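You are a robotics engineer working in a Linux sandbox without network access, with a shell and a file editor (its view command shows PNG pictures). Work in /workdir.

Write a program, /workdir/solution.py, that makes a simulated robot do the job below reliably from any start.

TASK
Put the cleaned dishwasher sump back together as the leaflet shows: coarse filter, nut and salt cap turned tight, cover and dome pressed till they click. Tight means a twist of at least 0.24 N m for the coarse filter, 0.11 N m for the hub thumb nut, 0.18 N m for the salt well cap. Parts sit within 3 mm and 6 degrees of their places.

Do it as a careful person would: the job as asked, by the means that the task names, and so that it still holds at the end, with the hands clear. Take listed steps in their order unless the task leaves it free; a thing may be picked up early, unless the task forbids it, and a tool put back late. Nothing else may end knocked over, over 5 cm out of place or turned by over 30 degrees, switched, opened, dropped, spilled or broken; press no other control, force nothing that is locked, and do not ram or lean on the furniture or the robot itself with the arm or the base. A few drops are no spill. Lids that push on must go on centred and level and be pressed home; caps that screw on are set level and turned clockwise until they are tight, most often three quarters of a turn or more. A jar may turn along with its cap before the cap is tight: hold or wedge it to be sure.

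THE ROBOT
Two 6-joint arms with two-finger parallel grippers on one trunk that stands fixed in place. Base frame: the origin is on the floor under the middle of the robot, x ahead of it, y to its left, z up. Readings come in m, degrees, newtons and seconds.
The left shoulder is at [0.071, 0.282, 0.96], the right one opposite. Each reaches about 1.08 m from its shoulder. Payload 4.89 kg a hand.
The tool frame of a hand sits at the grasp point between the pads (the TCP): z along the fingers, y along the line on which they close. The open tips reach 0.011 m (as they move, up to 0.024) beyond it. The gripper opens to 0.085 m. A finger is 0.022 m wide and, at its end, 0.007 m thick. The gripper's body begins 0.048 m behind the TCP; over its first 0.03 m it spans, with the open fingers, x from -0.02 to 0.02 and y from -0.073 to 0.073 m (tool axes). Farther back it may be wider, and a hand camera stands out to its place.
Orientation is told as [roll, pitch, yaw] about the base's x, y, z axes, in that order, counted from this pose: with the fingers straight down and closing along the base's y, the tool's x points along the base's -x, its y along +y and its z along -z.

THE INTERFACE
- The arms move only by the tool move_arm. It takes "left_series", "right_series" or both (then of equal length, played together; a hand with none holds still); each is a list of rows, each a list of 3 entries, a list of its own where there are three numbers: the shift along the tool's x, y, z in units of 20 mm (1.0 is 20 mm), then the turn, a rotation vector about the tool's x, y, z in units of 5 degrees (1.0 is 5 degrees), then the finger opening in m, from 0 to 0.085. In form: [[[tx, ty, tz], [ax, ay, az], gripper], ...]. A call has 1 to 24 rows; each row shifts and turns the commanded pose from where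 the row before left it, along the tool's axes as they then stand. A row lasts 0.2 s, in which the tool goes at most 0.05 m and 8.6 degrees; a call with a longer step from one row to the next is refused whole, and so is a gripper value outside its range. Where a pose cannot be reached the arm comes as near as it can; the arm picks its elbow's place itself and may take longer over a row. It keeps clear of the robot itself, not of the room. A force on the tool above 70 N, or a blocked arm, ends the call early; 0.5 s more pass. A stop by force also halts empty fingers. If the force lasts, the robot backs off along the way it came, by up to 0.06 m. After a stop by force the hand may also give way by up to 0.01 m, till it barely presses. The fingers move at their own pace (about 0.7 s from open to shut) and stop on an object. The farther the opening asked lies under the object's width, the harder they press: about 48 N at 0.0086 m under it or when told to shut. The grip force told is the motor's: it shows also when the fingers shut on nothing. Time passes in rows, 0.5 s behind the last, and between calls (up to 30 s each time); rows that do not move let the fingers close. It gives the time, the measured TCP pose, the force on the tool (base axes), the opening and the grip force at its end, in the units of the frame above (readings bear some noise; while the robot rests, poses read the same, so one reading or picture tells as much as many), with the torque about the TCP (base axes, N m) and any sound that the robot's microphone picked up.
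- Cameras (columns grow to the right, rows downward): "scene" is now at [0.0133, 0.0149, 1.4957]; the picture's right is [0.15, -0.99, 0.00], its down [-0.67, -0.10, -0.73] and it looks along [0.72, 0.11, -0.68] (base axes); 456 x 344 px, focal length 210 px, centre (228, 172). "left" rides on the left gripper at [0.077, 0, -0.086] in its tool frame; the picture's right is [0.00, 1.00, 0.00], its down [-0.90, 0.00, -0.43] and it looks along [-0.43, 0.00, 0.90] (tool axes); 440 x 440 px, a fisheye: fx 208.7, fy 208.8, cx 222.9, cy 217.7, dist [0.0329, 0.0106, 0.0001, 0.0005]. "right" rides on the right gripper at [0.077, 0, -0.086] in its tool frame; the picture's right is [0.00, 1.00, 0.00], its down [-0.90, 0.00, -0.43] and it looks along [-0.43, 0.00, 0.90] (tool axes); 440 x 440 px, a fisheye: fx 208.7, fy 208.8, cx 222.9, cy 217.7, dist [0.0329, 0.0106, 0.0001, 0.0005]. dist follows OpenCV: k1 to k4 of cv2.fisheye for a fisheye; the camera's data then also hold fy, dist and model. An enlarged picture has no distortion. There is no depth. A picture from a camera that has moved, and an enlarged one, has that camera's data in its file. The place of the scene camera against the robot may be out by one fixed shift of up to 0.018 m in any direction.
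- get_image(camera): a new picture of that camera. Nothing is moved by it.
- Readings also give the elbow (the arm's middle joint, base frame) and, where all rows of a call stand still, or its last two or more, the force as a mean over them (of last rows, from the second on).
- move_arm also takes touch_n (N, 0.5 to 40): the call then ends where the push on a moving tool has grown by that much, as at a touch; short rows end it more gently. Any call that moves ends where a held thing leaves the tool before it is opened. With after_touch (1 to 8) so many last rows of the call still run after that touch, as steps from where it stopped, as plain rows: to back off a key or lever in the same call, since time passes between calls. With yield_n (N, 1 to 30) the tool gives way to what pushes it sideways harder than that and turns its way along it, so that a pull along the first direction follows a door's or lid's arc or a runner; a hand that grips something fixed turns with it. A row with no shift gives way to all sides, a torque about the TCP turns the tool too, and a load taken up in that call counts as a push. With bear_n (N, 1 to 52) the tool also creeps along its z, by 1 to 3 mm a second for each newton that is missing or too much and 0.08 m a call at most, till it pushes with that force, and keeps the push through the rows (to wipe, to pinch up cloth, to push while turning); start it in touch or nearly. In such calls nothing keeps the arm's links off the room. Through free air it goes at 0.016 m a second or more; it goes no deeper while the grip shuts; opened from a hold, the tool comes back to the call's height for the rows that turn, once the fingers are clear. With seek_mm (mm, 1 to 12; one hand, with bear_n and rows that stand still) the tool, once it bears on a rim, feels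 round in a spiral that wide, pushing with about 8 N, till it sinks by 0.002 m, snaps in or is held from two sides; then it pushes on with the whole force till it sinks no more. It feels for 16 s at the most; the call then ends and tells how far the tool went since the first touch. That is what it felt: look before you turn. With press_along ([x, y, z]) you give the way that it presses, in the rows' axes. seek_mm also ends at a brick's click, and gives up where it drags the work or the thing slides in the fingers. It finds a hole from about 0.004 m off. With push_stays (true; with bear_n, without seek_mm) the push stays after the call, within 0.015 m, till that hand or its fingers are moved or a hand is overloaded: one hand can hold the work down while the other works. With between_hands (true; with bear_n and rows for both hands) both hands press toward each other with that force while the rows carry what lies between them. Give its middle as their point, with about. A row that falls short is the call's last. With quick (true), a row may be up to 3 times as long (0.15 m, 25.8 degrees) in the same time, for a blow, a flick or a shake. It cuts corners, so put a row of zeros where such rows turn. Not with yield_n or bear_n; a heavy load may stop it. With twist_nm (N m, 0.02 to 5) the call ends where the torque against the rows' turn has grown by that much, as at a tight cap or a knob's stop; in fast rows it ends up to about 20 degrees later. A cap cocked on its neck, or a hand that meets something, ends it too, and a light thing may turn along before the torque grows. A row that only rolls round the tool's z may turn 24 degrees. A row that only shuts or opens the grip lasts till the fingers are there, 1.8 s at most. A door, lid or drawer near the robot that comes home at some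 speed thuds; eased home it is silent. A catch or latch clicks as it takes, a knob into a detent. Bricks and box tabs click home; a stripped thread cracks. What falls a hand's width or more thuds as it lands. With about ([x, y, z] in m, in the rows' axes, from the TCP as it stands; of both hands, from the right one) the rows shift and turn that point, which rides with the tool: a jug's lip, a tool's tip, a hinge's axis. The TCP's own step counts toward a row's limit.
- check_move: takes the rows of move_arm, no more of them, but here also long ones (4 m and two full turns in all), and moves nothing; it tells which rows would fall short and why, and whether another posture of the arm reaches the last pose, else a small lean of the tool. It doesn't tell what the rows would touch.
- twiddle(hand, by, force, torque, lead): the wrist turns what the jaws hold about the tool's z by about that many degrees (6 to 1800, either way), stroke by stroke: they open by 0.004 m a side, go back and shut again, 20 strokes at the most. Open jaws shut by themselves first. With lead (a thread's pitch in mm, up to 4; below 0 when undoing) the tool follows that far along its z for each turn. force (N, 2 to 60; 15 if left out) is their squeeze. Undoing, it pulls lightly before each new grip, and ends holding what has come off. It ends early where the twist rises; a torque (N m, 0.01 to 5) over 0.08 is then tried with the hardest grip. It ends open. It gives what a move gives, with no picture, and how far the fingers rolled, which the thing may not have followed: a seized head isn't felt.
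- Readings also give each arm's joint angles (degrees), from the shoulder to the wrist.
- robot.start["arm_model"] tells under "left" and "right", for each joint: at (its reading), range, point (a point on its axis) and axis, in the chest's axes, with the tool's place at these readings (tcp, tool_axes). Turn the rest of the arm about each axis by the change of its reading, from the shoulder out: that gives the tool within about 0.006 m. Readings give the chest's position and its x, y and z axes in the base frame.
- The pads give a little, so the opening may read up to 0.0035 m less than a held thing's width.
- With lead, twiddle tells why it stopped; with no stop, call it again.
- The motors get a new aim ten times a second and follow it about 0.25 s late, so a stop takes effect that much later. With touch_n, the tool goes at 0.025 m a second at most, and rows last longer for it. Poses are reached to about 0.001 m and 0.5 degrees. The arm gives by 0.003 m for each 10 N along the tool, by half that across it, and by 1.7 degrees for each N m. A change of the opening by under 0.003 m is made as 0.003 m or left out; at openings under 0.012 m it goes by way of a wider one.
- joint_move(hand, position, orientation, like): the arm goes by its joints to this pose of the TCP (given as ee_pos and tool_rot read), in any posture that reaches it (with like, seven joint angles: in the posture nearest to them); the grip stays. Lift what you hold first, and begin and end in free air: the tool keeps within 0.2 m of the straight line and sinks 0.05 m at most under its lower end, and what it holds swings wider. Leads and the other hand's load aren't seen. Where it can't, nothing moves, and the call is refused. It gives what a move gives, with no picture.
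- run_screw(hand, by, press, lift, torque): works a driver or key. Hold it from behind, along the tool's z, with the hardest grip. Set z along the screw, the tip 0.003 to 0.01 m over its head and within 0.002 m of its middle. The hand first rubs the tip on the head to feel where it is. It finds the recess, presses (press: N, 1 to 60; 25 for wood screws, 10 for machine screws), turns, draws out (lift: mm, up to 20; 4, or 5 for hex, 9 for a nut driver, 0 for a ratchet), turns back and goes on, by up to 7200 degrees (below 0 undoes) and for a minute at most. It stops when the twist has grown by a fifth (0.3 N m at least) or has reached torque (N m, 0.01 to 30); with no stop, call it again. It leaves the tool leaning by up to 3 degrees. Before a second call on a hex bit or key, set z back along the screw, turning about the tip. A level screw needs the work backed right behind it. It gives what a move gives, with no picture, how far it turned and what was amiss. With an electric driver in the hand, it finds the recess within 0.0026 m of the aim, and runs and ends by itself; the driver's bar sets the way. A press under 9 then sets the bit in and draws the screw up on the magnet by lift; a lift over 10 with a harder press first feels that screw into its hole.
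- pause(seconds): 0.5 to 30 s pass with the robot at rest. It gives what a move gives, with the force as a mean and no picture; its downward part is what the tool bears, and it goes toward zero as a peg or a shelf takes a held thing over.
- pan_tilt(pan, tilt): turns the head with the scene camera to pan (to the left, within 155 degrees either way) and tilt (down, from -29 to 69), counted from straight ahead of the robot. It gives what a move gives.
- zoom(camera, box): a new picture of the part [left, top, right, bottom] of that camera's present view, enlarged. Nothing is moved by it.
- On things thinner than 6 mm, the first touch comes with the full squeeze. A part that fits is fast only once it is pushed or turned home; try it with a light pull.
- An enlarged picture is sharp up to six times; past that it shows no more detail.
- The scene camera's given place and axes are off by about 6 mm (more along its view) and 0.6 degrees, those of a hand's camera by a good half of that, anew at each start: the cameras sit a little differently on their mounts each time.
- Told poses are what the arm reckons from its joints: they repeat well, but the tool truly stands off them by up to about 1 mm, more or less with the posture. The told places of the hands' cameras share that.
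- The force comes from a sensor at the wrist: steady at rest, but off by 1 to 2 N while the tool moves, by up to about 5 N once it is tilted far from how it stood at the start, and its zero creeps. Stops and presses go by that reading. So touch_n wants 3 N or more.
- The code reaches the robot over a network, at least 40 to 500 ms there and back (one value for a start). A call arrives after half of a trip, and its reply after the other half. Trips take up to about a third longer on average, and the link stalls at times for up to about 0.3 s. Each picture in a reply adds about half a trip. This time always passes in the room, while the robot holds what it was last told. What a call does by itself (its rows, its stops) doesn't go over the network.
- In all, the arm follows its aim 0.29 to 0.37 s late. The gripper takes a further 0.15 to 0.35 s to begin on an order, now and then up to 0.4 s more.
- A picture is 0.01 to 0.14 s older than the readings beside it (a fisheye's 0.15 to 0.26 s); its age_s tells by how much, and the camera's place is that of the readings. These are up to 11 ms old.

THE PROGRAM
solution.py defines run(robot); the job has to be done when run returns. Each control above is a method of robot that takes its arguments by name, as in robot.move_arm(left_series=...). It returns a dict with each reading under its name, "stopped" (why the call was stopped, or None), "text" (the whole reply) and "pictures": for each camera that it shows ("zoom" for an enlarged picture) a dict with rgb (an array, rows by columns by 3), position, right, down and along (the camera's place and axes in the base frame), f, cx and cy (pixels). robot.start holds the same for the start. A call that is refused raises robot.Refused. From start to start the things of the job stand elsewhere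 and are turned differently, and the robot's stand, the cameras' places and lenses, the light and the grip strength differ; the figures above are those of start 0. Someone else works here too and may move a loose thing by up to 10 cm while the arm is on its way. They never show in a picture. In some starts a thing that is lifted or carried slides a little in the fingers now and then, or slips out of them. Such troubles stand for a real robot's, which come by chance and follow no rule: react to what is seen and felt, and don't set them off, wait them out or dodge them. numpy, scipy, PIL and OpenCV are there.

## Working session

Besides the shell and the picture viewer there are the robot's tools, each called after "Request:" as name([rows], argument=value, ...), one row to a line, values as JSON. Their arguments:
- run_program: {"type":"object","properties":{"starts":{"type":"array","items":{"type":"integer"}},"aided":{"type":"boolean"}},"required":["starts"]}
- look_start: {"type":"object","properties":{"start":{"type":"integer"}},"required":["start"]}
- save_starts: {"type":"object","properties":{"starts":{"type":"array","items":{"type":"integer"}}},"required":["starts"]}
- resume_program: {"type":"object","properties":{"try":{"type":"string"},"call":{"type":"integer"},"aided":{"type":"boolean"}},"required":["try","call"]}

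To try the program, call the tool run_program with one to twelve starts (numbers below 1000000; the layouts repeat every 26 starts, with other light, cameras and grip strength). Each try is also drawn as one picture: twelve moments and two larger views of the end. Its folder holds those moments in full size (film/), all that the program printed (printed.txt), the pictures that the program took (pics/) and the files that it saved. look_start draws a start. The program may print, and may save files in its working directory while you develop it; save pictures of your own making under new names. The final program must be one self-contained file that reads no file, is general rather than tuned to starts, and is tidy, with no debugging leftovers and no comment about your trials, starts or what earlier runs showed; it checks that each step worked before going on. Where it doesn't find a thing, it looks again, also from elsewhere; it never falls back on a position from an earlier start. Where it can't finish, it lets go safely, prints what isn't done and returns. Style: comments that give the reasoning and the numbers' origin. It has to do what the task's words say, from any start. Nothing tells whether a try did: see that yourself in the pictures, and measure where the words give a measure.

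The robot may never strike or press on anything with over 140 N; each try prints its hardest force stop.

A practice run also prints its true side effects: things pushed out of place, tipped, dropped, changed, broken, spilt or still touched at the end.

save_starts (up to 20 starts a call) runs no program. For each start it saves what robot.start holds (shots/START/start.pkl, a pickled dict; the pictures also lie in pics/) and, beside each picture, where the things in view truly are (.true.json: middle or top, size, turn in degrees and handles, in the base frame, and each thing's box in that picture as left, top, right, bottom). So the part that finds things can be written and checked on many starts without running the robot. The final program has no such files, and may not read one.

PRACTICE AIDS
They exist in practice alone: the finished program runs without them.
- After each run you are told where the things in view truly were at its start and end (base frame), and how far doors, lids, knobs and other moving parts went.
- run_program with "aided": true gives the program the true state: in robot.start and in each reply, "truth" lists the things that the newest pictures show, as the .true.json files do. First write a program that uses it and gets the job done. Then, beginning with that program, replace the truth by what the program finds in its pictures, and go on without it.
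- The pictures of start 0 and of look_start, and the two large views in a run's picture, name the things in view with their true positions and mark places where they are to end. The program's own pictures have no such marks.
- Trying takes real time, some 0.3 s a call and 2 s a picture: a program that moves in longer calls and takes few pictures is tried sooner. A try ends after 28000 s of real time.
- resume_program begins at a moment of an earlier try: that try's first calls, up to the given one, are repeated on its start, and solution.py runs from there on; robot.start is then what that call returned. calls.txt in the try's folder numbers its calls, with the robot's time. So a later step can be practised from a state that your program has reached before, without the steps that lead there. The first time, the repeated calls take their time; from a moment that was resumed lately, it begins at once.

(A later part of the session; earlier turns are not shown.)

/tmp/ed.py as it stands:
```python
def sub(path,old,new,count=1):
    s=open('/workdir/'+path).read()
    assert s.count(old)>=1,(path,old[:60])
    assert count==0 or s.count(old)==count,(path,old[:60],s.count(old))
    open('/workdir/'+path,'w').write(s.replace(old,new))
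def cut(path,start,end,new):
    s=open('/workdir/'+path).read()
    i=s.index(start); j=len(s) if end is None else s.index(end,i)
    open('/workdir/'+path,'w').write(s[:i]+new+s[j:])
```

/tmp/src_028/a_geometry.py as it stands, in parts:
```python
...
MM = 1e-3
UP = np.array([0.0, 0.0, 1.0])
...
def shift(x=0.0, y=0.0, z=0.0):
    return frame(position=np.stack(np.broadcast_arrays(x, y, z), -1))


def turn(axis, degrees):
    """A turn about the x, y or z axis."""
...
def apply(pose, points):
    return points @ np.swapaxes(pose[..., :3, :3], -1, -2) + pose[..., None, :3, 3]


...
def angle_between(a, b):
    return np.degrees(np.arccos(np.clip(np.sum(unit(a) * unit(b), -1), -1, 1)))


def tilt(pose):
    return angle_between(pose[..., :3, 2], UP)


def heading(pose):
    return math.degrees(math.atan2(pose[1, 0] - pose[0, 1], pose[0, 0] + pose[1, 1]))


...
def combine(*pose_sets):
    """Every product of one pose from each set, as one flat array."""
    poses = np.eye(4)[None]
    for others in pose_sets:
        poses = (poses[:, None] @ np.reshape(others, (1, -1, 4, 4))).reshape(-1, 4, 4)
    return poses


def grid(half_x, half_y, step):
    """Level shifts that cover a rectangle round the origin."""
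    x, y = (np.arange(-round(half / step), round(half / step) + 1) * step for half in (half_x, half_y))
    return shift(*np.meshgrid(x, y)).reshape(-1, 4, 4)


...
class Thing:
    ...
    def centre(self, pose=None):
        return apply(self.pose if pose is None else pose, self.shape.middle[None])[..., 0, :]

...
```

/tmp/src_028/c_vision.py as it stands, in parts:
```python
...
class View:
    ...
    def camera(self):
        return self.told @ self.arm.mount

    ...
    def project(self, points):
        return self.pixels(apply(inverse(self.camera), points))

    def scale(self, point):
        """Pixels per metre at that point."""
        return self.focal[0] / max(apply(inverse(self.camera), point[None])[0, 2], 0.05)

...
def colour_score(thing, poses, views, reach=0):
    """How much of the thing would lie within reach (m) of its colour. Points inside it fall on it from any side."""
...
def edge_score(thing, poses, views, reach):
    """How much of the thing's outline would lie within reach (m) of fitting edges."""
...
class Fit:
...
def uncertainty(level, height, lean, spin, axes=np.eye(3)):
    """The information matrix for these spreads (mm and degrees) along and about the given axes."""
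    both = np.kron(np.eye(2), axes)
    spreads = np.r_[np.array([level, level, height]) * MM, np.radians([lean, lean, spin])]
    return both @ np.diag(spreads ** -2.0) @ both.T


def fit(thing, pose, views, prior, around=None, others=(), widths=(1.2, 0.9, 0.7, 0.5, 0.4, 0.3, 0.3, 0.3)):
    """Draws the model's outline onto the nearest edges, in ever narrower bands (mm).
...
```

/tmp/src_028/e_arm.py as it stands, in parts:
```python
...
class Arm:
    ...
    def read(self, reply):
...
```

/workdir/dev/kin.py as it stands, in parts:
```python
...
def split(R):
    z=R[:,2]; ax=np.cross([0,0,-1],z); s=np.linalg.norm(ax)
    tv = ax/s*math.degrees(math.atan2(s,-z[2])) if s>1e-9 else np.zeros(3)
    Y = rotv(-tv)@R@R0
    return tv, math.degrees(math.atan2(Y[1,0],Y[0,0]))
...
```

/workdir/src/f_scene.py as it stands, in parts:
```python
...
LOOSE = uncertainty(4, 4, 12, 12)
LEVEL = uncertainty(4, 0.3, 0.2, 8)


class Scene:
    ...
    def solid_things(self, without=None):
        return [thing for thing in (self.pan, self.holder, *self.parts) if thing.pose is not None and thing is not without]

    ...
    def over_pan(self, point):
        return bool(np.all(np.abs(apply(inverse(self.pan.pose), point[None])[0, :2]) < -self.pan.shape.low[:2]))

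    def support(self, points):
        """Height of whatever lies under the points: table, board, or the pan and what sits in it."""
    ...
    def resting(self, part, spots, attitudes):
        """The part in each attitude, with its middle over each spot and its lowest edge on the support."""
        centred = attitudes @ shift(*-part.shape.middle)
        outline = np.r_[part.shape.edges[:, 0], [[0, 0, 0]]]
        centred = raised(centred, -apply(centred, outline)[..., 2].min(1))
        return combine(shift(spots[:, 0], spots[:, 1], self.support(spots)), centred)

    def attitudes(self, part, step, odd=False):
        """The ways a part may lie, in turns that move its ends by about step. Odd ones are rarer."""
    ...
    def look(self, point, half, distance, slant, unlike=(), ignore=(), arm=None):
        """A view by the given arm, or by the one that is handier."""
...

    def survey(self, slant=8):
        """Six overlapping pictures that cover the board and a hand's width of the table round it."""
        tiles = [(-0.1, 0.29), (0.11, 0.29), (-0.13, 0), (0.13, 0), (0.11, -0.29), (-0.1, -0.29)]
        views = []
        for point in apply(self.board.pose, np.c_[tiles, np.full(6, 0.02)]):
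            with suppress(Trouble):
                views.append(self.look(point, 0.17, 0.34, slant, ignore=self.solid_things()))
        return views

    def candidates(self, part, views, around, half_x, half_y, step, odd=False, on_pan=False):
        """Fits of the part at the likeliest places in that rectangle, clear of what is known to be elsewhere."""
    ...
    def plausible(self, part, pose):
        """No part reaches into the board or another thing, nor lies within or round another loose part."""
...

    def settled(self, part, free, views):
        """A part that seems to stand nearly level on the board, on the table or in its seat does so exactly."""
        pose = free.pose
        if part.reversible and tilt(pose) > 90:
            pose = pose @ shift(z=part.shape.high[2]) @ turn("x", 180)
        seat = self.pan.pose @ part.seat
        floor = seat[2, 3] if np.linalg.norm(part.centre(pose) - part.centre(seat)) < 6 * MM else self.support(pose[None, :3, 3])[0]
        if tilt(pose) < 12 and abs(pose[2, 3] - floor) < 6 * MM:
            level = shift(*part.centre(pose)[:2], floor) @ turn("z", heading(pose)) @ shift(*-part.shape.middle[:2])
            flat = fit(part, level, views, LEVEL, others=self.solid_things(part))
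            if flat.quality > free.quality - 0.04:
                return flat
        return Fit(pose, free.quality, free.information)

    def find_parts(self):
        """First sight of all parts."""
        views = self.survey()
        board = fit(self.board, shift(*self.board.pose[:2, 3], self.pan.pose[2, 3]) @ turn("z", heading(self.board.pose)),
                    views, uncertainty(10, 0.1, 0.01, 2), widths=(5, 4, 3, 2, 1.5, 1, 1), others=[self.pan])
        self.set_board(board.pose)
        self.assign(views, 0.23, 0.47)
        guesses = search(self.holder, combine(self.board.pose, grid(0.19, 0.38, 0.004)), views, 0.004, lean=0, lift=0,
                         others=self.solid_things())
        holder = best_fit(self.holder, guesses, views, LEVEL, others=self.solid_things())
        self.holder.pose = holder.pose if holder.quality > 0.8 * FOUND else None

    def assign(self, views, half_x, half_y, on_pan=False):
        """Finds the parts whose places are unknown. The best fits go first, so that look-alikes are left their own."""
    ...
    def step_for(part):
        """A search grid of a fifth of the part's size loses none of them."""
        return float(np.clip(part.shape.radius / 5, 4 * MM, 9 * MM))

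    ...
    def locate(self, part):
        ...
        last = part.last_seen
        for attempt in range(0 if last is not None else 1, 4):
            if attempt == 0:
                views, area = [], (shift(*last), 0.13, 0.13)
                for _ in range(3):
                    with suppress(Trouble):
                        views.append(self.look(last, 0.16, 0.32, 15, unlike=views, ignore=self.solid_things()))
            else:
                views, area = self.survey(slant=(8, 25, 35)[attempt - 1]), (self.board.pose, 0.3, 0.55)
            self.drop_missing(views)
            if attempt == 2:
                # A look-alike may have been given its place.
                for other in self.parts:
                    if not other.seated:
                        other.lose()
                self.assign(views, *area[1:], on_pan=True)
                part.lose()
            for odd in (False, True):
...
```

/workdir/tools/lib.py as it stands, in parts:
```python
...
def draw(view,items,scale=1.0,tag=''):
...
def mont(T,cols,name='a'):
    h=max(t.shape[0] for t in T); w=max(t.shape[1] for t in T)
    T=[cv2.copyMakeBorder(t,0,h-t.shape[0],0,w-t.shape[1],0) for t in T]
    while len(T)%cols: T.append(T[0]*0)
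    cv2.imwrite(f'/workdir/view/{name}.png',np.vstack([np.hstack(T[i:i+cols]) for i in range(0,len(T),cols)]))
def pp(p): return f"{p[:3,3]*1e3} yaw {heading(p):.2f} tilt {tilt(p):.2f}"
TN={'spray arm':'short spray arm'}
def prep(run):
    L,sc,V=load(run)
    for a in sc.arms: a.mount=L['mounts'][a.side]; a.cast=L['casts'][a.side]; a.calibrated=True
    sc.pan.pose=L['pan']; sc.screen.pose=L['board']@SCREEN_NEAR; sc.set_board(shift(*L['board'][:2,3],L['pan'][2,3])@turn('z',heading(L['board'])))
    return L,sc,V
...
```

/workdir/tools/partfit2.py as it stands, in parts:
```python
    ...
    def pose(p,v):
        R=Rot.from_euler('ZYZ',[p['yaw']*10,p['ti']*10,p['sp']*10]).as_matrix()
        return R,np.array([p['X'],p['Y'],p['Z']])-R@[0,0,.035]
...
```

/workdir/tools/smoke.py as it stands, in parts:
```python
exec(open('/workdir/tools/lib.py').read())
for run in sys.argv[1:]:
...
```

```bash
cd /workdir && cat > tools/sv3.py <<'EOF'
# crops of the survey views round a part's true place: sv3.py RUN:part ...
exec(open('/workdir/tools/lib.py').read())
T=[]
for a in sys.argv[1:]:
    run,name=a.split(':'); L,sc,V=prep(run); vs=[v for v in V if v.d['tag'].startswith('survey')][:6]; tr=vs[-1].d['truth']
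    p=next(p for p in sc.parts if name in p.name); t=tr[TN.get(p.name,p.name)]; c=np.array(t['centre']); print(a,t)
    for i,v in enumerate(vs):
        u=v.project(c[None])[0]; r=int(0.065*v.scale(c))
        if -10<u[0]<v.rgb.shape[1]+10 and -10<u[1]<v.rgb.shape[0]+10:
            im=cv2.copyMakeBorder(draw(v,[]),200,200,200,200,0); x,y=int(u[0])+200,int(u[1])+200
            im=cv2.resize(im[y-r:y+r,x-r:x+r],(260,260),interpolation=cv2.INTER_CUBIC); cv2.putText(im,f'{run[4:]} {name} v{i}',(3,15),0,0.45,(0,255,255),1); T.append(im)
mont(T,4)
EOF
python tools/sv3.py 025_start7:coarse 027_start7:coarse 025_start9:coarse 028_start10:coarse 028_start10:fine 027_start10:fine 025_start5:spray 028_start1:coarse
```

```text
025_start7:coarse {'name': 'coarse filter', 'centre': [0.981, 0.232, 0.773], 'size': [0.053, 0.053, 0.07], 'yaw': 27.0, 'tilt': 83, 'foot_top_z': [0.743, 0.804]}
027_start7:coarse {'name': 'coarse filter', 'centre': [0.981, 0.232, 0.773], 'size': [0.053, 0.053, 0.07], 'yaw': 27.0, 'tilt': 83, 'foot_top_z': [0.743, 0.804]}
025_start9:coarse {'name': 'coarse filter', 'centre': [0.708, 0.425, 0.773], 'size': [0.053, 0.053, 0.07], 'yaw': -51.0, 'tilt': 83, 'foot_top_z': [0.743, 0.804]}
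028_start10:coarse {'name': 'coarse filter', 'centre': [0.722, 0.429, 0.773], 'size': [0.053, 0.053, 0.07], 'yaw': 110.0, 'tilt': 83, 'foot_top_z': [0.743, 0.804]}
028_start10:fine {'name': 'fine filter', 'centre': [0.842, 0.534, 0.765], 'size': [0.051, 0.051, 0.066], 'yaw': 171.0, 'tilt': 90, 'foot_top_z': [0.73, 0.8]}
027_start10:fine {'name': 'fine filter', 'centre': [0.842, 0.534, 0.765], 'size': [0.051, 0.051, 0.066], 'yaw': 171.0, 'tilt': 90, 'foot_top_z': [0.73, 0.8]}
025_start5:spray {'name': 'short spray arm', 'centre': [0.696, 0.048, 0.757], 'size': [0.224, 0.04, 0.016], 'yaw': 79.0, 'tilt': 0, 'foot_top_z': [0.749, 0.765]}
028_start1:coarse {'name': 'coarse filter', 'centre': [0.953, 0.332, 0.773], 'size': [0.053, 0.053, 0.07], 'yaw': 146.0, 'tilt': 83, 'foot_top_z': [0.743, 0.804]}
```

View /workdir/view/a.png

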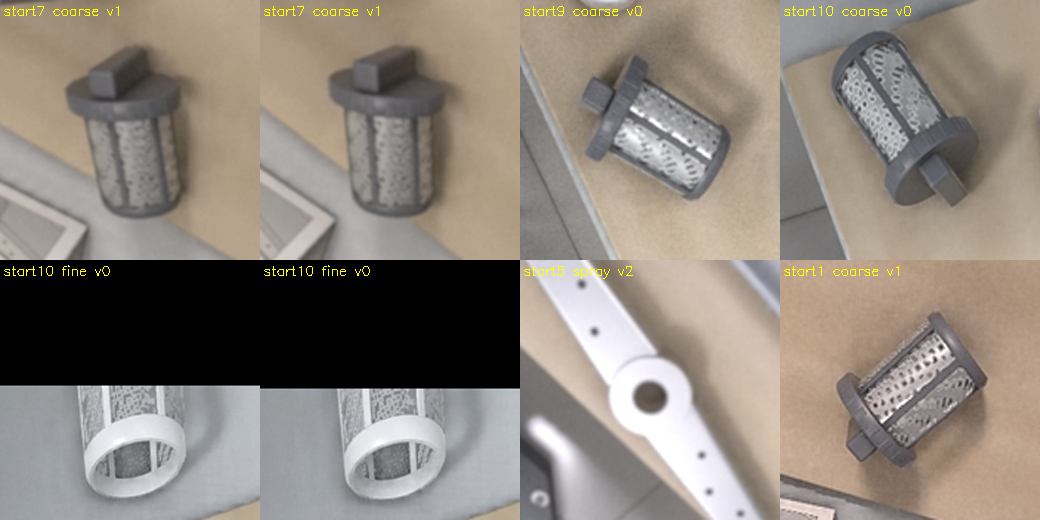

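```bash
cd /workdir && cat > tools/dbg1.py <<'EOF'
exec(open('/workdir/tools/lib.py').read())
for a in sys.argv[1:]:
    run,name=a.split(':'); L,sc,V=prep(run); vs=[v for v in V if v.d['tag'].startswith('survey')][:6]; tr=vs[-1].d['truth']; sc.pan.pose=vs[0].d['pan']
    p=next(p for p in sc.parts if name in p.name); t=tr[TN.get(p.name,p.name)]; c=np.array(t['centre'])
    f=max(sc.candidates(p,vs,shift(*c),0.012,0.012,0.004,False)+sc.candidates(p,vs,shift(*c),0.012,0.012,0.004,True),key=lambda f:f.quality,default=None)
    if f is None: print(a,'no local'); continue
    step=sc.step_for(p); spots=combine(sc.board.pose,grid(0.23,0.47,step))[:,:3,3]
    spots=spots[~np.array([sc.over_pan(s) for s in spots])]
    poses=sc.resting(p,spots,sc.attitudes(p,step,False))
    col=colour_score(p,poses,vs,0.3*step); 
    near=(np.linalg.norm(p.centre(poses)-p.centre(f.pose),axis=1)<1.2*step)&(angle_between(poses[:,:3,2],f.pose[:3,2])<15)
    if not p.round: near&=np.abs(np.sin(np.radians(np.array([heading(q) for q in poses])-heading(f.pose))))<0.1
    keep=col>=0.5*col.max(); e=np.zeros(len(poses)); e[keep|near]=edge_score(p,poses[keep|near],vs,0.6*step)
    s=e*(0.3+col)
    i=np.flatnonzero(near)[s[near].argmax()]
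    better=poses[s>s[i]]; cl=[]
    for q in p.centre(better):
        if all(np.linalg.norm(q-w)>0.03 for w in cl): cl.append(q)
    print(a,f'local q{f.quality:.2f} n{len(poses)} kept{keep.sum()} step{step*1e3:.0f} col true {col[i]:.2f} max {col.max():.2f} edge true {e[i]:.2f} max {e.max():.2f} better {len(better)} in {len(cl)} places',[np.round(w[:2]*1e3).tolist() for w in cl[:6]], 'exact edge',edge_score(p,f.pose[None],vs,0.6*step))
EOF
python tools/dbg1.py 025_start7:coarse 027_start7:coarse 025_start9:coarse 028_start10:coarse 025_start5:spray 028_start1:coarse 025_start0:coarse 027_start11:cover
```

```text
025_start7:coarse local q0.54 n138417 kept18746 step9 col true 0.88 max 1.00 edge true 0.38 max 0.55 better 4 in 3 places [[641.0, -312.0], [982.0, 238.0], [658.0, 408.0]] exact edge [0.41]
027_start7:coarse local q0.53 n138417 kept20204 step9 col true 0.87 max 1.00 edge true 0.42 max 0.52 better 1 in 1 places [[650.0, 419.0]] exact edge [0.39]
025_start9:coarse local q0.47 n138417 kept17307 step9 col true 0.75 max 1.00 edge true 0.40 max 0.77 better 21 in 8 places [[644.0, -329.0], [806.0, -113.0], [635.0, 238.0], [635.0, 328.0], [707.0, 418.0], [635.0, 454.0]] exact edge [0.35]Traceback (most recent call last):
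  File "/workdir/tools/dbg1.py", line 15, in <module>
    i=np.flatnonzero(near)[s[near].argmax()]
                           ~~~~~~~~~~~~~~^^
ValueError: attempt to get argmax of an empty sequence
```

```bash
cd /workdir && cat > tools/dbg2.py <<'EOF'
exec(open('/workdir/tools/lib.py').read())
T=[]
for a in sys.argv[1:]:
    run,name=a.split(':'); L,sc,V=prep(run); vs=[v for v in V if v.d['tag'].startswith('survey')][:6]; tr=vs[-1].d['truth']; sc.pan.pose=vs[0].d['pan']
    p=next(p for p in sc.parts if name in p.name); t=tr[TN.get(p.name,p.name)]; c=np.array(t['centre'])
    fs=sc.candidates(p,vs,shift(*c),0.012,0.012,0.004,False)+sc.candidates(p,vs,shift(*c),0.012,0.012,0.004,True)
    f=max(fs,key=lambda f:f.quality)
    print(a,pp(f.pose),(p.centre(f.pose)-c)*1e3,[round(float(f.quality),2) for f in fs],'col',colour_score(p,f.pose[None],vs),[v.d['side'] for v in vs])
    for i,v in enumerate(vs):
        u=v.project(c[None])[0]; r=int(0.065*v.scale(c))
        if -10<u[0]<v.rgb.shape[1]+10 and -10<u[1]<v.rgb.shape[0]+10:
            k=340/(2*r); im=cv2.copyMakeBorder(draw(v,[(p,f.pose)],k),400,400,400,400,0); x,y=int(u[0]*k)+400,int(u[1]*k)+400
            im=im[y-170:y+170,x-170:x+170].copy(); cv2.putText(im,f'{run[4:]} {name} v{i} {f.quality:.2f}',(3,15),0,0.45,(0,255,255),1); T.append(im)
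mont(T,3)
EOF
python tools/dbg2.py 027_start7:coarse 025_start9:coarse 028_start10:coarse 025_start5:spray 028_start1:coarse 027_start11:cover
```

```text
027_start7:coarse [1008.46  239.    757.1 ] yaw -164.84 tilt 29.94 [10.06  6.82 14.29] [0.39, 0.39, 0.47, 0.35, 0.3, 0.4] col [0.67] ['left', 'left', 'left', 'left', 'left', 'left']
025_start9:coarse [715.78 438.91 763.77] yaw -109.96 tilt 29.88 [ 1.96 -2.44 20.99] [0.41, 0.39, 0.42, 0.34] col [0.59] ['left', 'left', 'left', 'left', 'left', 'left']
028_start10:coarse [705.13 455.05 762.4 ] yaw -39.27 tilt 36.69 [-1.59 11.91 17.35] [0.35, 0.3, 0.44, 0.46, 0.37, 0.4, 0.38] col [0.68] ['left', 'left', 'left', 'left', 'left', 'left']
025_start5:spray [695.05  47.77 748.55] yaw 79.32 tilt 0.04 [-0.94 -0.23 -0.95] [0.6, 0.61, 0.61, 0.59, 0.6, 0.6, 0.59] col [1.] ['left', 'left', 'left', 'left', 'left', 'left']
028_start1:coarse [925.89 348.69 772.31] yaw -35.07 tilt 82.62 [ 1.62 -2.53  3.78] [0.79, 0.78, 0.47, 0.57, 0.53, 0.46, 0.32, 0.48] col [0.93] ['left', 'left', 'left', 'left', 'left', 'left']
027_start11:cover [718.45 487.38 747.27] yaw 97.87 tilt 15.63 [-3.43  0.46  0.73] [0.69, 0.69, 0.47, 0.23, 0.69, 0.69, 0.68, 0.57] col [1.] ['left', 'left', 'left', 'left', 'left', 'left']
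```

View /workdir/view/a.png

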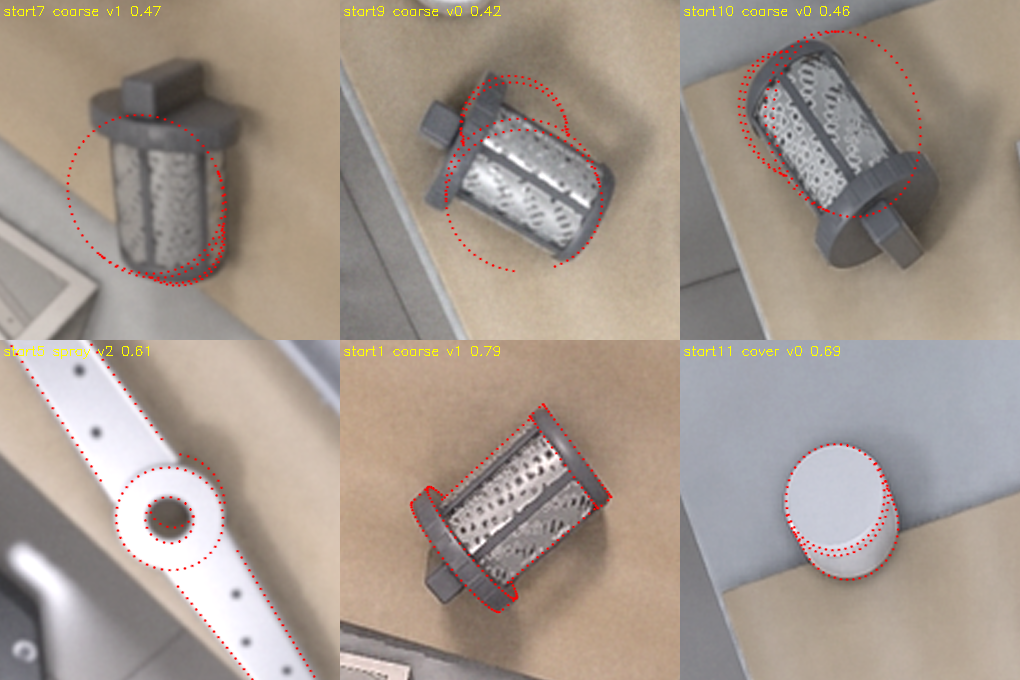

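```bash
cd /workdir && cat > tools/dbg3.py <<'EOF'
exec(open('/workdir/tools/lib.py').read())
T=[]
for a in sys.argv[1:]:
    run,name=a.split(':'); L,sc,V=prep(run); vs=[v for v in V if v.d['tag'].startswith('survey')][:6]; tr=vs[-1].d['truth']; sc.pan.pose=vs[0].d['pan']
    p=next(p for p in sc.parts if name in p.name); t=tr[TN.get(p.name,p.name)]; c=np.array(t['centre'])
    poses=combine(shift(*c),turn('z',np.arange(0,360,5)),turn('y',t['tilt']),shift(*-p.shape.middle))
    fs=[fit(p,q,vs,LOOSE) for q in poses]; f=max(fs,key=lambda f:f.quality)
    lo=apply(f.pose,p.shape.edges[:,0])[:,2].min()
    print(a,pp(f.pose),(p.centre(f.pose)-c)*1e3,round(f.quality,2),'col',colour_score(p,f.pose[None],vs),'edge',[edge_score(p,f.pose[None],vs,r*MM).round(2) for r in (5.4,2.4,1,.4)],'plaus',sc.plausible(p,f.pose),'low',round((lo-sc.board.pose[2,3])*1e3,1),'board z',sc.board.pose[2,3])
    for i,v in enumerate(vs):
        u=v.project(c[None])[0]; r=int(0.065*v.scale(c))
        if -10<u[0]<v.rgb.shape[1]+10 and -10<u[1]<v.rgb.shape[0]+10:
            print('   view',i,u,v.rgb.shape,'slant',angle_between(v.camera[:3,3]-c,UP),'dist',np.linalg.norm(v.camera[:3,3]-c),'px/mm',v.scale(c)/1e3)
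            k=340/(2*r); im=cv2.copyMakeBorder(draw(v,[(p,f.pose)],k),400,400,400,400,0); x,y=int(u[0]*k)+400,int(u[1]*k)+400
            im=im[y-170:y+170,x-170:x+170].copy(); cv2.putText(im,f'{run[4:]} {name} v{i} {f.quality:.2f}',(3,15),0,0.45,(0,255,255),1); T.append(im)
mont(T,3)
EOF
python tools/dbg3.py 027_start7:coarse 025_start9:coarse 028_start10:coarse; sed -n '/^class Shape/,/^class Thing/p' src/a_geometry.py
```

```text
027_start7:coarse [1014.04  245.81  764.57] yaw -152.95 tilt 83.23 [ 2.11 -1.71 -4.32] 0.77 col [0.89] edge [array([0.43]), array([0.48]), array([0.55]), array([0.55])] plaus False low -4.2 board z 0.7488373518470194
   view 1 [107.3 248.8] (440, 440, 3) slant 27.241508340082962 dist 0.3650349981863834 px/mm 1.1194600998601834
025_start9:coarse [730.75 399.23 766.16] yaw 129.98 tilt 84.27 [ 0.77  1.05 -3.36] 0.76 col [0.92] edge [array([0.42]), array([0.45]), array([0.53]), array([0.53])] plaus False low -4.6 board z 0.749904472406258
   view 0 [154.24 286.4 ] (440, 440, 3) slant 3.686332182624335 dist 0.33690484048439595 px/mm 1.177744428581304
028_start10:coarse [709.05 462.79 767.37] yaw -69.46 tilt 83.03 [-1.16  1.26 -1.4 ] 0.74 col [0.74] edge [array([0.43]), array([0.52]), array([0.57]), array([0.57])] plaus False low -3.7 board z 0.7511456700919521
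   view 0 [148.7  208.42] (440, 440, 3) slant 15.698897010576669 dist 0.35801834731017085 px/mm 1.191043150118598
class Shape:
    """Upright tubes and boxes, added or cut away in turn, with the edges that pictures show of them.

    An edge's weight says how surely it shows. Top edges always do; upright
    faces mirror the board at a grazing view, so their edges count for less.
    """

    def __init__(self, spacing=2.5):
        self.spacing = spacing      # mm between edge points
        self.solids = []            # (is cut away, is a box, numbers in metres)
        self.walls = []             # round walls, whose outline depends on the view
        self.edges = np.zeros((0, 4, 3))  # point, tangent and the normals of the two faces
        self.weights = np.zeros(0)
        self.low, self.high = np.full(3, np.inf), np.full(3, -np.inf)

    def _edge(self, weight, points, *directions):
        if weight:
            self.edges = np.r_[self.edges, np.stack(np.broadcast_arrays(points * MM, *directions), 1)]
            self.weights = np.r_[self.weights, np.full(len(points), weight)]

    def _solid(self, cut, is_box, numbers, low, high):
        self.solids.append((cut, is_box, np.array(numbers, float) * MM))
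        if not cut:
            self.low = np.minimum(self.low, np.array(low) * MM)
            self.high = np.maximum(self.high, np.array(high) * MM)

    def circle(self, radius, z, weight, at=(0, 0), outward=1, upward=1):
        angles = np.linspace(0, 2 * np.pi, max(12, round(2 * np.pi * radius / self.spacing)), endpoint=False)
        out = np.stack([np.cos(angles), np.sin(angles), 0 * angles], 1)
        self._edge(weight, out * radius + [*at, z], np.cross(UP, out), outward * out, upward * UP)
        return self

    def line(self, start, end, weight, normal, other=UP):
        along = np.subtract(end, start)
        count = max(2, round(np.linalg.norm(along) / self.spacing))
        self._edge(weight, start + np.outer((np.arange(count) + 0.5) / count, along), unit(along), normal, other)
        return self

    def tube(self, radius, z0, z1, bore=0, at=(0, 0), top=1.0, side=0.5, foot=0.5, bevel=0):
        self._solid(False, False, [*at, bore, radius, z0, z1],
                    [at[0] - radius, at[1] - radius, z0], [at[0] + radius, at[1] + radius, z1])
        if side:
            self.walls.append((np.array([*at, radius, z0, z1 - 1.5 * bevel]) * MM, side))
        self.circle(radius - bevel, z1, top, at).circle(radius, z0, foot, at, upward=-1)
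        if bevel:
            self.circle(radius, z1 - 1.5 * bevel, top, at)
        if bore:
            self.circle(bore, z1, top, at, outward=-1).circle(bore, z0, foot, at, outward=-1, upward=-1)
        return self

    def hole(self, radius, z0, z1, at=(0, 0), top=1.0, foot=0.5):
        self._solid(True, False, [*at, 0, radius, z0, z1 + 1], None, None)
        return self.circle(radius, z1, top, at, outward=-1).circle(radius, z0, foot, at, outward=-1, upward=-1)

    def box(self, x0, x1, y0, y1, z0, z1, top=0.0, side=0.0, foot=0.0, cut=False):
        self._solid(cut, True, [x0, y0, z0, x1, y1, z1 + 50 * cut], [x0, y0, z0], [x1, y1, z1])
        corners = [(x0, y0), (x1, y0), (x1, y1), (x0, y1)]
        normals = np.array([[0, -1, 0], [1, 0, 0], [0, 1, 0], [-1, 0, 0]]) * (-1 if cut else 1)
        for i in range(4):
            a, b = corners[i], corners[(i + 1) % 4]
            self.line((*a, z1), (*b, z1), top, normals[i])
            self.line((*a, z0), (*b, z0), foot, normals[i], -UP)
            self.line((*a, z0), (*a, z1), side, normals[i], normals[i - 1])
        return self

    @property
    def middle(self):
        return (self.low + self.high) / 2

    @property
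    def radius(self):
        return np.linalg.norm(self.high - self.low) / 2

    def distance(self, points):
        """Signed distance from the surface, in the shape's own frame."""
        result = np.full(points.shape[:-1], np.inf)
        for cut, is_box, n in self.solids:
            if is_box:
                a, b, c = (np.maximum(n[i] - points[..., i], points[..., i] - n[i + 3]) for i in range(3))
            else:
                r = np.hypot(points[..., 0] - n[0], points[..., 1] - n[1])
                a, b = r - n[3], n[2] - r if n[2] else r - n[3] - 1
                c = np.maximum(n[4] - points[..., 2], points[..., 2] - n[5])
            outside = np.sqrt(np.maximum(a, 0) ** 2 + np.maximum(b, 0) ** 2 + np.maximum(c, 0) ** 2)
            d = outside + np.minimum(np.maximum(np.maximum(a, b), c), 0)
            result = np.maximum(result, -d) if cut else np.minimum(result, d)
        return result

    def outline(self, eyes, every=1):
        """Edge points, tangents and weights as seen from each eye; what faces away weighs nothing."""
        edges = self.edges[::every]
        facing = (eyes @ edges[:, 2].T > np.sum(edges[:, 0] * edges[:, 2], 1)) \
            | (eyes @ edges[:, 3].T > np.sum(edges[:, 0] * edges[:, 3], 1))
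        points = [np.broadcast_to(edges[:, 0], (len(eyes), len(edges), 3))]
        tangents, weights = [edges[:, 1]], [facing * self.weights[::every]]
        for (x, y, radius, z0, z1), weight in self.walls:
            count = max(1, round((z1 - z0) / MM / self.spacing / every))
            dx, dy = eyes[:, :1] - x, eyes[:, 1:2] - y
            away = np.hypot(dx, dy)
            for sign in (1, -1):
                angle = np.arctan2(dy, dx) + sign * np.arccos(np.minimum(radius / (away + 1e-9), 1))
                z = z0 + (z1 - z0) * (np.arange(count) + 0.5) / count
                points.append(np.stack(np.broadcast_arrays(x + radius * np.cos(angle),
                                                           y + radius * np.sin(angle), z), -1))
                tangents.append(np.tile(UP, (count, 1)))
                # Seen nearly from above, a wall shrinks to nothing in the picture.
                weights.append(np.tile(weight * np.clip((away - radius) / np.linalg.norm(eyes, axis=1)[:, None],
                                                        0, 1), count))
        return np.concatenate(points, 1), np.concatenate(tangents), np.concatenate(weights, 1)


class Thing:
```

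View /workdir/view/a.png

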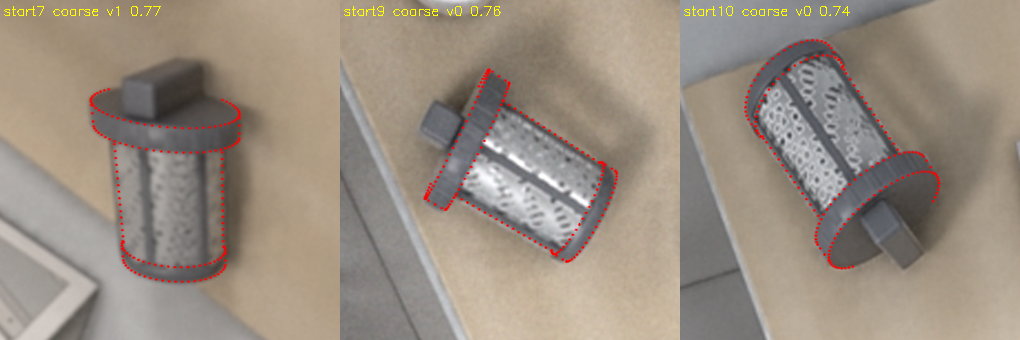

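```bash
cd /workdir && cat > /tmp/ed2.py <<'EOF'
exec(open('/workdir/tools/ed.py').read())
S='src/f_scene.py'
cut(S,'''    def settled(self, part, free, views):''','''    def find_parts(self):''','''    def settled(self, part, free, views):
        """One picture tells little of depth, so a part near its support is fitted again as resting on it.

        One that seems nearly level on the board, on the table or in its seat is exactly so.
        """
        pose, seat, tries = free.pose, self.pan.pose @ part.seat, []
        if part.reversible and tilt(pose) > 90:
            pose = pose @ shift(z=part.shape.high[2]) @ turn("x", 180)
        centre = part.centre(pose)
        if tilt(pose) < 12:
            floor = seat[2, 3] if np.linalg.norm(centre - part.centre(seat)) < 6 * MM else self.support(centre[None])[0]
            level = shift(*centre) @ turn("z", heading(pose)) @ shift(*-part.shape.middle)
            tries.append((level, level[2, 3] - floor, LEVEL))
        if not self.over_pan(centre):
            outline = apply(pose, part.shape.edges[:, 0])
            tries.append((pose, np.min(outline[:, 2] - self.support(outline)), RESTING))
        ray = np.linalg.inv(free.information + LOOSE)[2, :3]    # the way in which it is least sure
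        for guess, gap, prior in tries:
            if abs(gap) < 10 * MM:
                seen = fit(part, shift(*-gap * ray / ray[2]) @ guess, views, prior, others=self.solid_things(part))
                if seen.quality > free.quality - 0.04:
                    return seen
        return Fit(pose, free.quality, free.information)

''')
sub(S,"LEVEL = uncertainty(4, 0.3, 0.2, 8)\n","LEVEL = uncertainty(4, 0.3, 0.2, 8)\nRESTING = uncertainty(4, 0.5, 3, 8)\n")
sub(S,'''    def survey(self, slant=8):
        """Six overlapping pictures that cover the board and a hand's width of the table round it."""
        tiles = [(-0.1, 0.29), (0.11, 0.29), (-0.13, 0), (0.13, 0), (0.11, -0.29), (-0.1, -0.29)]
        views = []
        for point in apply(self.board.pose, np.c_[tiles, np.full(6, 0.02)]):
            with suppress(Trouble):
                views.append(self.look(point, 0.17, 0.34, slant, ignore=self.solid_things()))
''','''    def survey(self, slant=8, size=1.0):
        """Six overlapping pictures that cover the board and a hand's width of the table round it, or size times that."""
        tiles = np.array([(-0.1, 0.32), (0.11, 0.32), (-0.13, 0), (0.13, 0), (0.11, -0.32), (-0.1, -0.32)])
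        views = []
        for point in apply(self.board.pose, np.c_[tiles * [1, size], np.full(6, 0.02)]):
            with suppress(Trouble):
                views.append(self.look(point, 0.19 * size, 0.35 * size, slant, ignore=self.solid_things()))
''')
sub(S,'''                views, area = self.survey(slant=(8, 25, 35)[attempt - 1]), (self.board.pose, 0.3, 0.55)
''','''                slant, size = ((15, 1.0), (30, 1.0), (15, 1.35))[attempt - 1]
                views, area = self.survey(slant, size), (self.board.pose, 0.3 * size, 0.52 * size)
''')
sub(S,"self.assign(views, 0.23, 0.47)","self.assign(views, 0.23, 0.49)")
EOF
python /tmp/ed2.py && ./mk t_job && (python tools/smoke.py 025_start0 025_start4 025_start5 025_start7 025_start8 025_start9 028_start4 028_start10 028_start3 > /tmp/s1.txt 2>&1 &) ; cd /workdir; timeout 570 python tools/smoke.py 027_start0 027_start1 027_start3 027_start4 027_start7 027_start10 027_start11 027_start12 028_start1 > /tmp/s2.txt 2>&1; cat /tmp/s1.txt /tmp/s2.txt
```

```text
025_start0 49 NOHOLDER coarse t83 e1 0.77/flip0.42 b0.37 | dome t0 e1 0.68 b0.55
025_start4 45 holder coarse t90 e1 0.78/flip0.43 b0.47 | pipe t0 e1 0.69 b0.46
025_start5 64 holder coarse t83 e1 0.71/flip0.00 b0.36 | pipe t0 e1 0.63 b0.35 | seal t0 e1 0.64 b0.26 | arm t0 e2 0.63 b0.32
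025_start7 112 holder cover t0 e4 0.51 b0.48 | sieve t0 e1 0.54 b0.36 | fine t0 e2 0.63 b0.44 | coarse t83 eNONE 0.00 b0.43 | pipe t0 e582 0.59 b0.65 | seal t0 e2 0.59 b0.56 | ring t0 e2 0.54 b0.00 | nut t0 e1 0.51 b0.00
025_start8 58 holder sieve t0 e1 0.79 b0.51 | coarse t83 e1 0.71/flip0.51 b0.61 | pipe t0 e3 0.77 b0.46 | dome t0 e2 0.63 b0.29 | arm t0 e1 0.76 b0.54
025_start9 49 holder sieve t0 e1 0.82 b0.48 | coarse t83 e1 0.75/flip0.45 b0.45 | dome t0 e2 0.72 b0.50 | arm t0 e1 0.71 b0.51
028_start4 60 holder coarse t90 e2 0.72/flip0.44 b0.58 | pipe t0 e2 0.68 b0.45 | dome t0 e2 0.64 b0.55 | arm t0 e3 0.71 b0.48
027_start0 61 holder sieve t0 e1 0.79 b0.53 | coarse t83 e1 0.75/flip0.43 b0.38 | dome t0 e2 0.62 b0.55 | arm t0 e2 0.72 b0.48
027_start1 44 holder coarse t83 e3 0.79/flip0.00 b0.47 | pipe t0 e6 0.82 b0.65 | ring t0 e6 0.75 b0.00 | arm t0 e2 0.78 b0.51
027_start3 53 holder valve t0 e5 0.62 b0.00 | cover t0 e4 0.66 b0.61 | sieve t0 e3 0.72 b0.47 | coarse t83 e3 0.64/flip0.47 b0.46 | pipe t0 e2 0.69 b0.52 | seal t0 e1 0.74 b0.53 | dome t0 e2 0.73 b0.56
027_start4 48 holder coarse t90 e2 0.76/flip0.43 b0.45 | dome t0 e1 0.74 b0.50
027_start7 71 holder cover t0 e2 0.67 b0.54 | fine t0 e2 0.62 b0.35 | coarse t83 eNONE 0.00 b0.53 | pipe t0 e569 0.59 b0.60 | seal t0 e2 0.73 b0.49 | dome t0 e4 0.67 b0.56 | nut t0 e2 0.62 b0.00
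027_start10 53 holder cover t0 e4 0.73 b0.54 | fine t90 e19 0.00 b0.62 | coarse t83 e2 0.72/flip0.00 b0.48 | pipe t0 e3 0.71 b0.69 | dome t0 e3 0.67 b0.51
027_start11 50 holder valve t0 e6 0.81 b0.00 | cover t20 e10 0.00 b0.36 | coarse t83 e3 0.76/flip0.00 b0.37 | seal t0 e2 0.77 b0.47 | dome t0 e2 0.73 b0.55 | arm t0 e2 0.81 b0.46
027_start12 51 holder coarse t83 e2 0.72/flip0.47 b0.47 | nut t27 e1 0.60 b0.00
028_start1 51 holder valve t33 e6 0.68 b0.00 | cover t0 e5 0.71 b0.30 | sieve t0 e3 0.80 b0.52 | coarse t83 e4 0.78/flip0.51 b0.52 | pipe t0 e7 0.77 b0.67 | arm t0 e1 0.80 b0.47
```

```bash
cd /workdir && cat /tmp/s1.txt | tail -2; python tools/dbg1.py 027_start7:coarse 025_start7:coarse; cat > tools/dbg4.py <<'EOF'
exec(open('/workdir/tools/lib.py').read())
T=[]
for a in sys.argv[1:]:
    run,name=a.split(':'); L,sc,V=prep(run); vs=[v for v in V if v.d['tag'].startswith('survey')][:6]; tr=vs[-1].d['truth']; sc.pan.pose=vs[0].d['pan']
    p=next(p for p in sc.parts if name in p.name); t=tr[TN.get(p.name,p.name)]; c0=np.array(t['centre'])
    pl=sc.plausible; sc.plausible=lambda *a:True
    fs=sc.candidates(p,vs,sc.board.pose,0.23,0.49,sc.step_for(p),False)+sc.candidates(p,vs,sc.board.pose,0.23,0.49,sc.step_for(p),True)
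    fs.sort(key=lambda f:-f.quality); print(a,c0)
    for f in fs[:6]: print('  ',(p.centre(f.pose)*1e3).round(),round(tilt(f.pose)),round(f.quality,2),pl(p,f.pose))
    for f in [f for f in fs if np.linalg.norm(p.centre(f.pose)-c0)>0.015][:2]:
        c=p.centre(f.pose)
        for i,v in enumerate(vs):
            u=v.project(c[None])[0]; r=int(0.065*v.scale(c))
            if -10<u[0]<v.rgb.shape[1]+10 and -10<u[1]<v.rgb.shape[0]+10:
                k=260/(2*r); im=cv2.copyMakeBorder(draw(v,[(p,f.pose)],k),400,400,400,400,0); x,y=int(u[0]*k)+400,int(u[1]*k)+400
                im=im[y-130:y+130,x-130:x+130].copy(); cv2.putText(im,f'{run[4:]} {name} v{i} {f.quality:.2f}',(3,15),0,0.45,(0,255,255),1); T.append(im)
mont(T[:12],4)
EOF
python tools/dbg4.py 027_start7:coarse 027_start7:pipe 025_start7:pipe 028_start1:pipe
```

```text
028_start4 60 holder coarse t90 e2 0.72/flip0.44 b0.58 | pipe t0 e2 0.68 b0.45 | dome t0 e2 0.64 b0.55 | arm t0 e3 0.71 b0.48
028_start10 62 holder cover t0 e2 0.71 b0.51 | fine t90 eNONE 0.00 b0.51 | coarse t83 e2 0.75/flip0.00 b0.49 | pipe t0 e2 0.72 b0.50 | dome t0 e851 0.63 b0.68
027_start7:coarse local q0.74 n138417 kept20204 step9 col true 0.87 max 1.00 edge true 0.42 max 0.52 better 1 in 1 places [[650.0, 419.0]] exact edge [0.43]
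025_start7:coarse local q0.74 n138417 kept18746 step9 col true 0.92 max 1.00 edge true 0.38 max 0.55 better 2 in 2 places [[641.0, -312.0], [649.0, 417.0]] exact edge [0.43]
027_start7:coarse [0.98 0.23 0.77]
   [982. 231. 773.] 83 0.73 True
   [656. 414. 772.] 179 0.53 True
   [640. 426. 776.] 168 0.43 True
   [643. 430. 774.] 27 0.4 False
   [659. 418. 771.] 82 0.4 True
   [ 595. -281.  780.] 30 0.4 True
027_start7:pipe [ 0.89 -0.33  0.78]
   [ 899. -342.  789.] 32 0.6 True
   [ 890. -329.  784.] 0 0.59 True
   [983. 229. 761.] 89 0.55 True
   [905. 356. 761.] 88 0.54 True
   [989. 231. 764.] 92 0.51 True
   [635. 418. 785.] 22 0.48 True
025_start7:pipe [ 0.89 -0.33  0.78]
   [1003.  241.  762.] 98 0.61 True
   [ 900. -346.  783.] 28 0.58 True
   [991. 232. 761.] 86 0.56 True
   [ 894. -330.  783.] 0 0.56 True
   [904. 356. 760.] 89 0.55 True
   [670. 104. 761.] 84 0.5 True
028_start1:pipe [ 0.62 -0.24  0.78]
   [ 611. -244.  778.] 16 0.82 True
   [ 618. -244.  787.] 11 0.78 True
   [ 616. -237.  787.] 16 0.71 True
   [954. 326. 767.] 97 0.69 True
   [ 631. -243.  787.] 12 0.62 True
   [947. 329. 768.] 106 0.61 False
```

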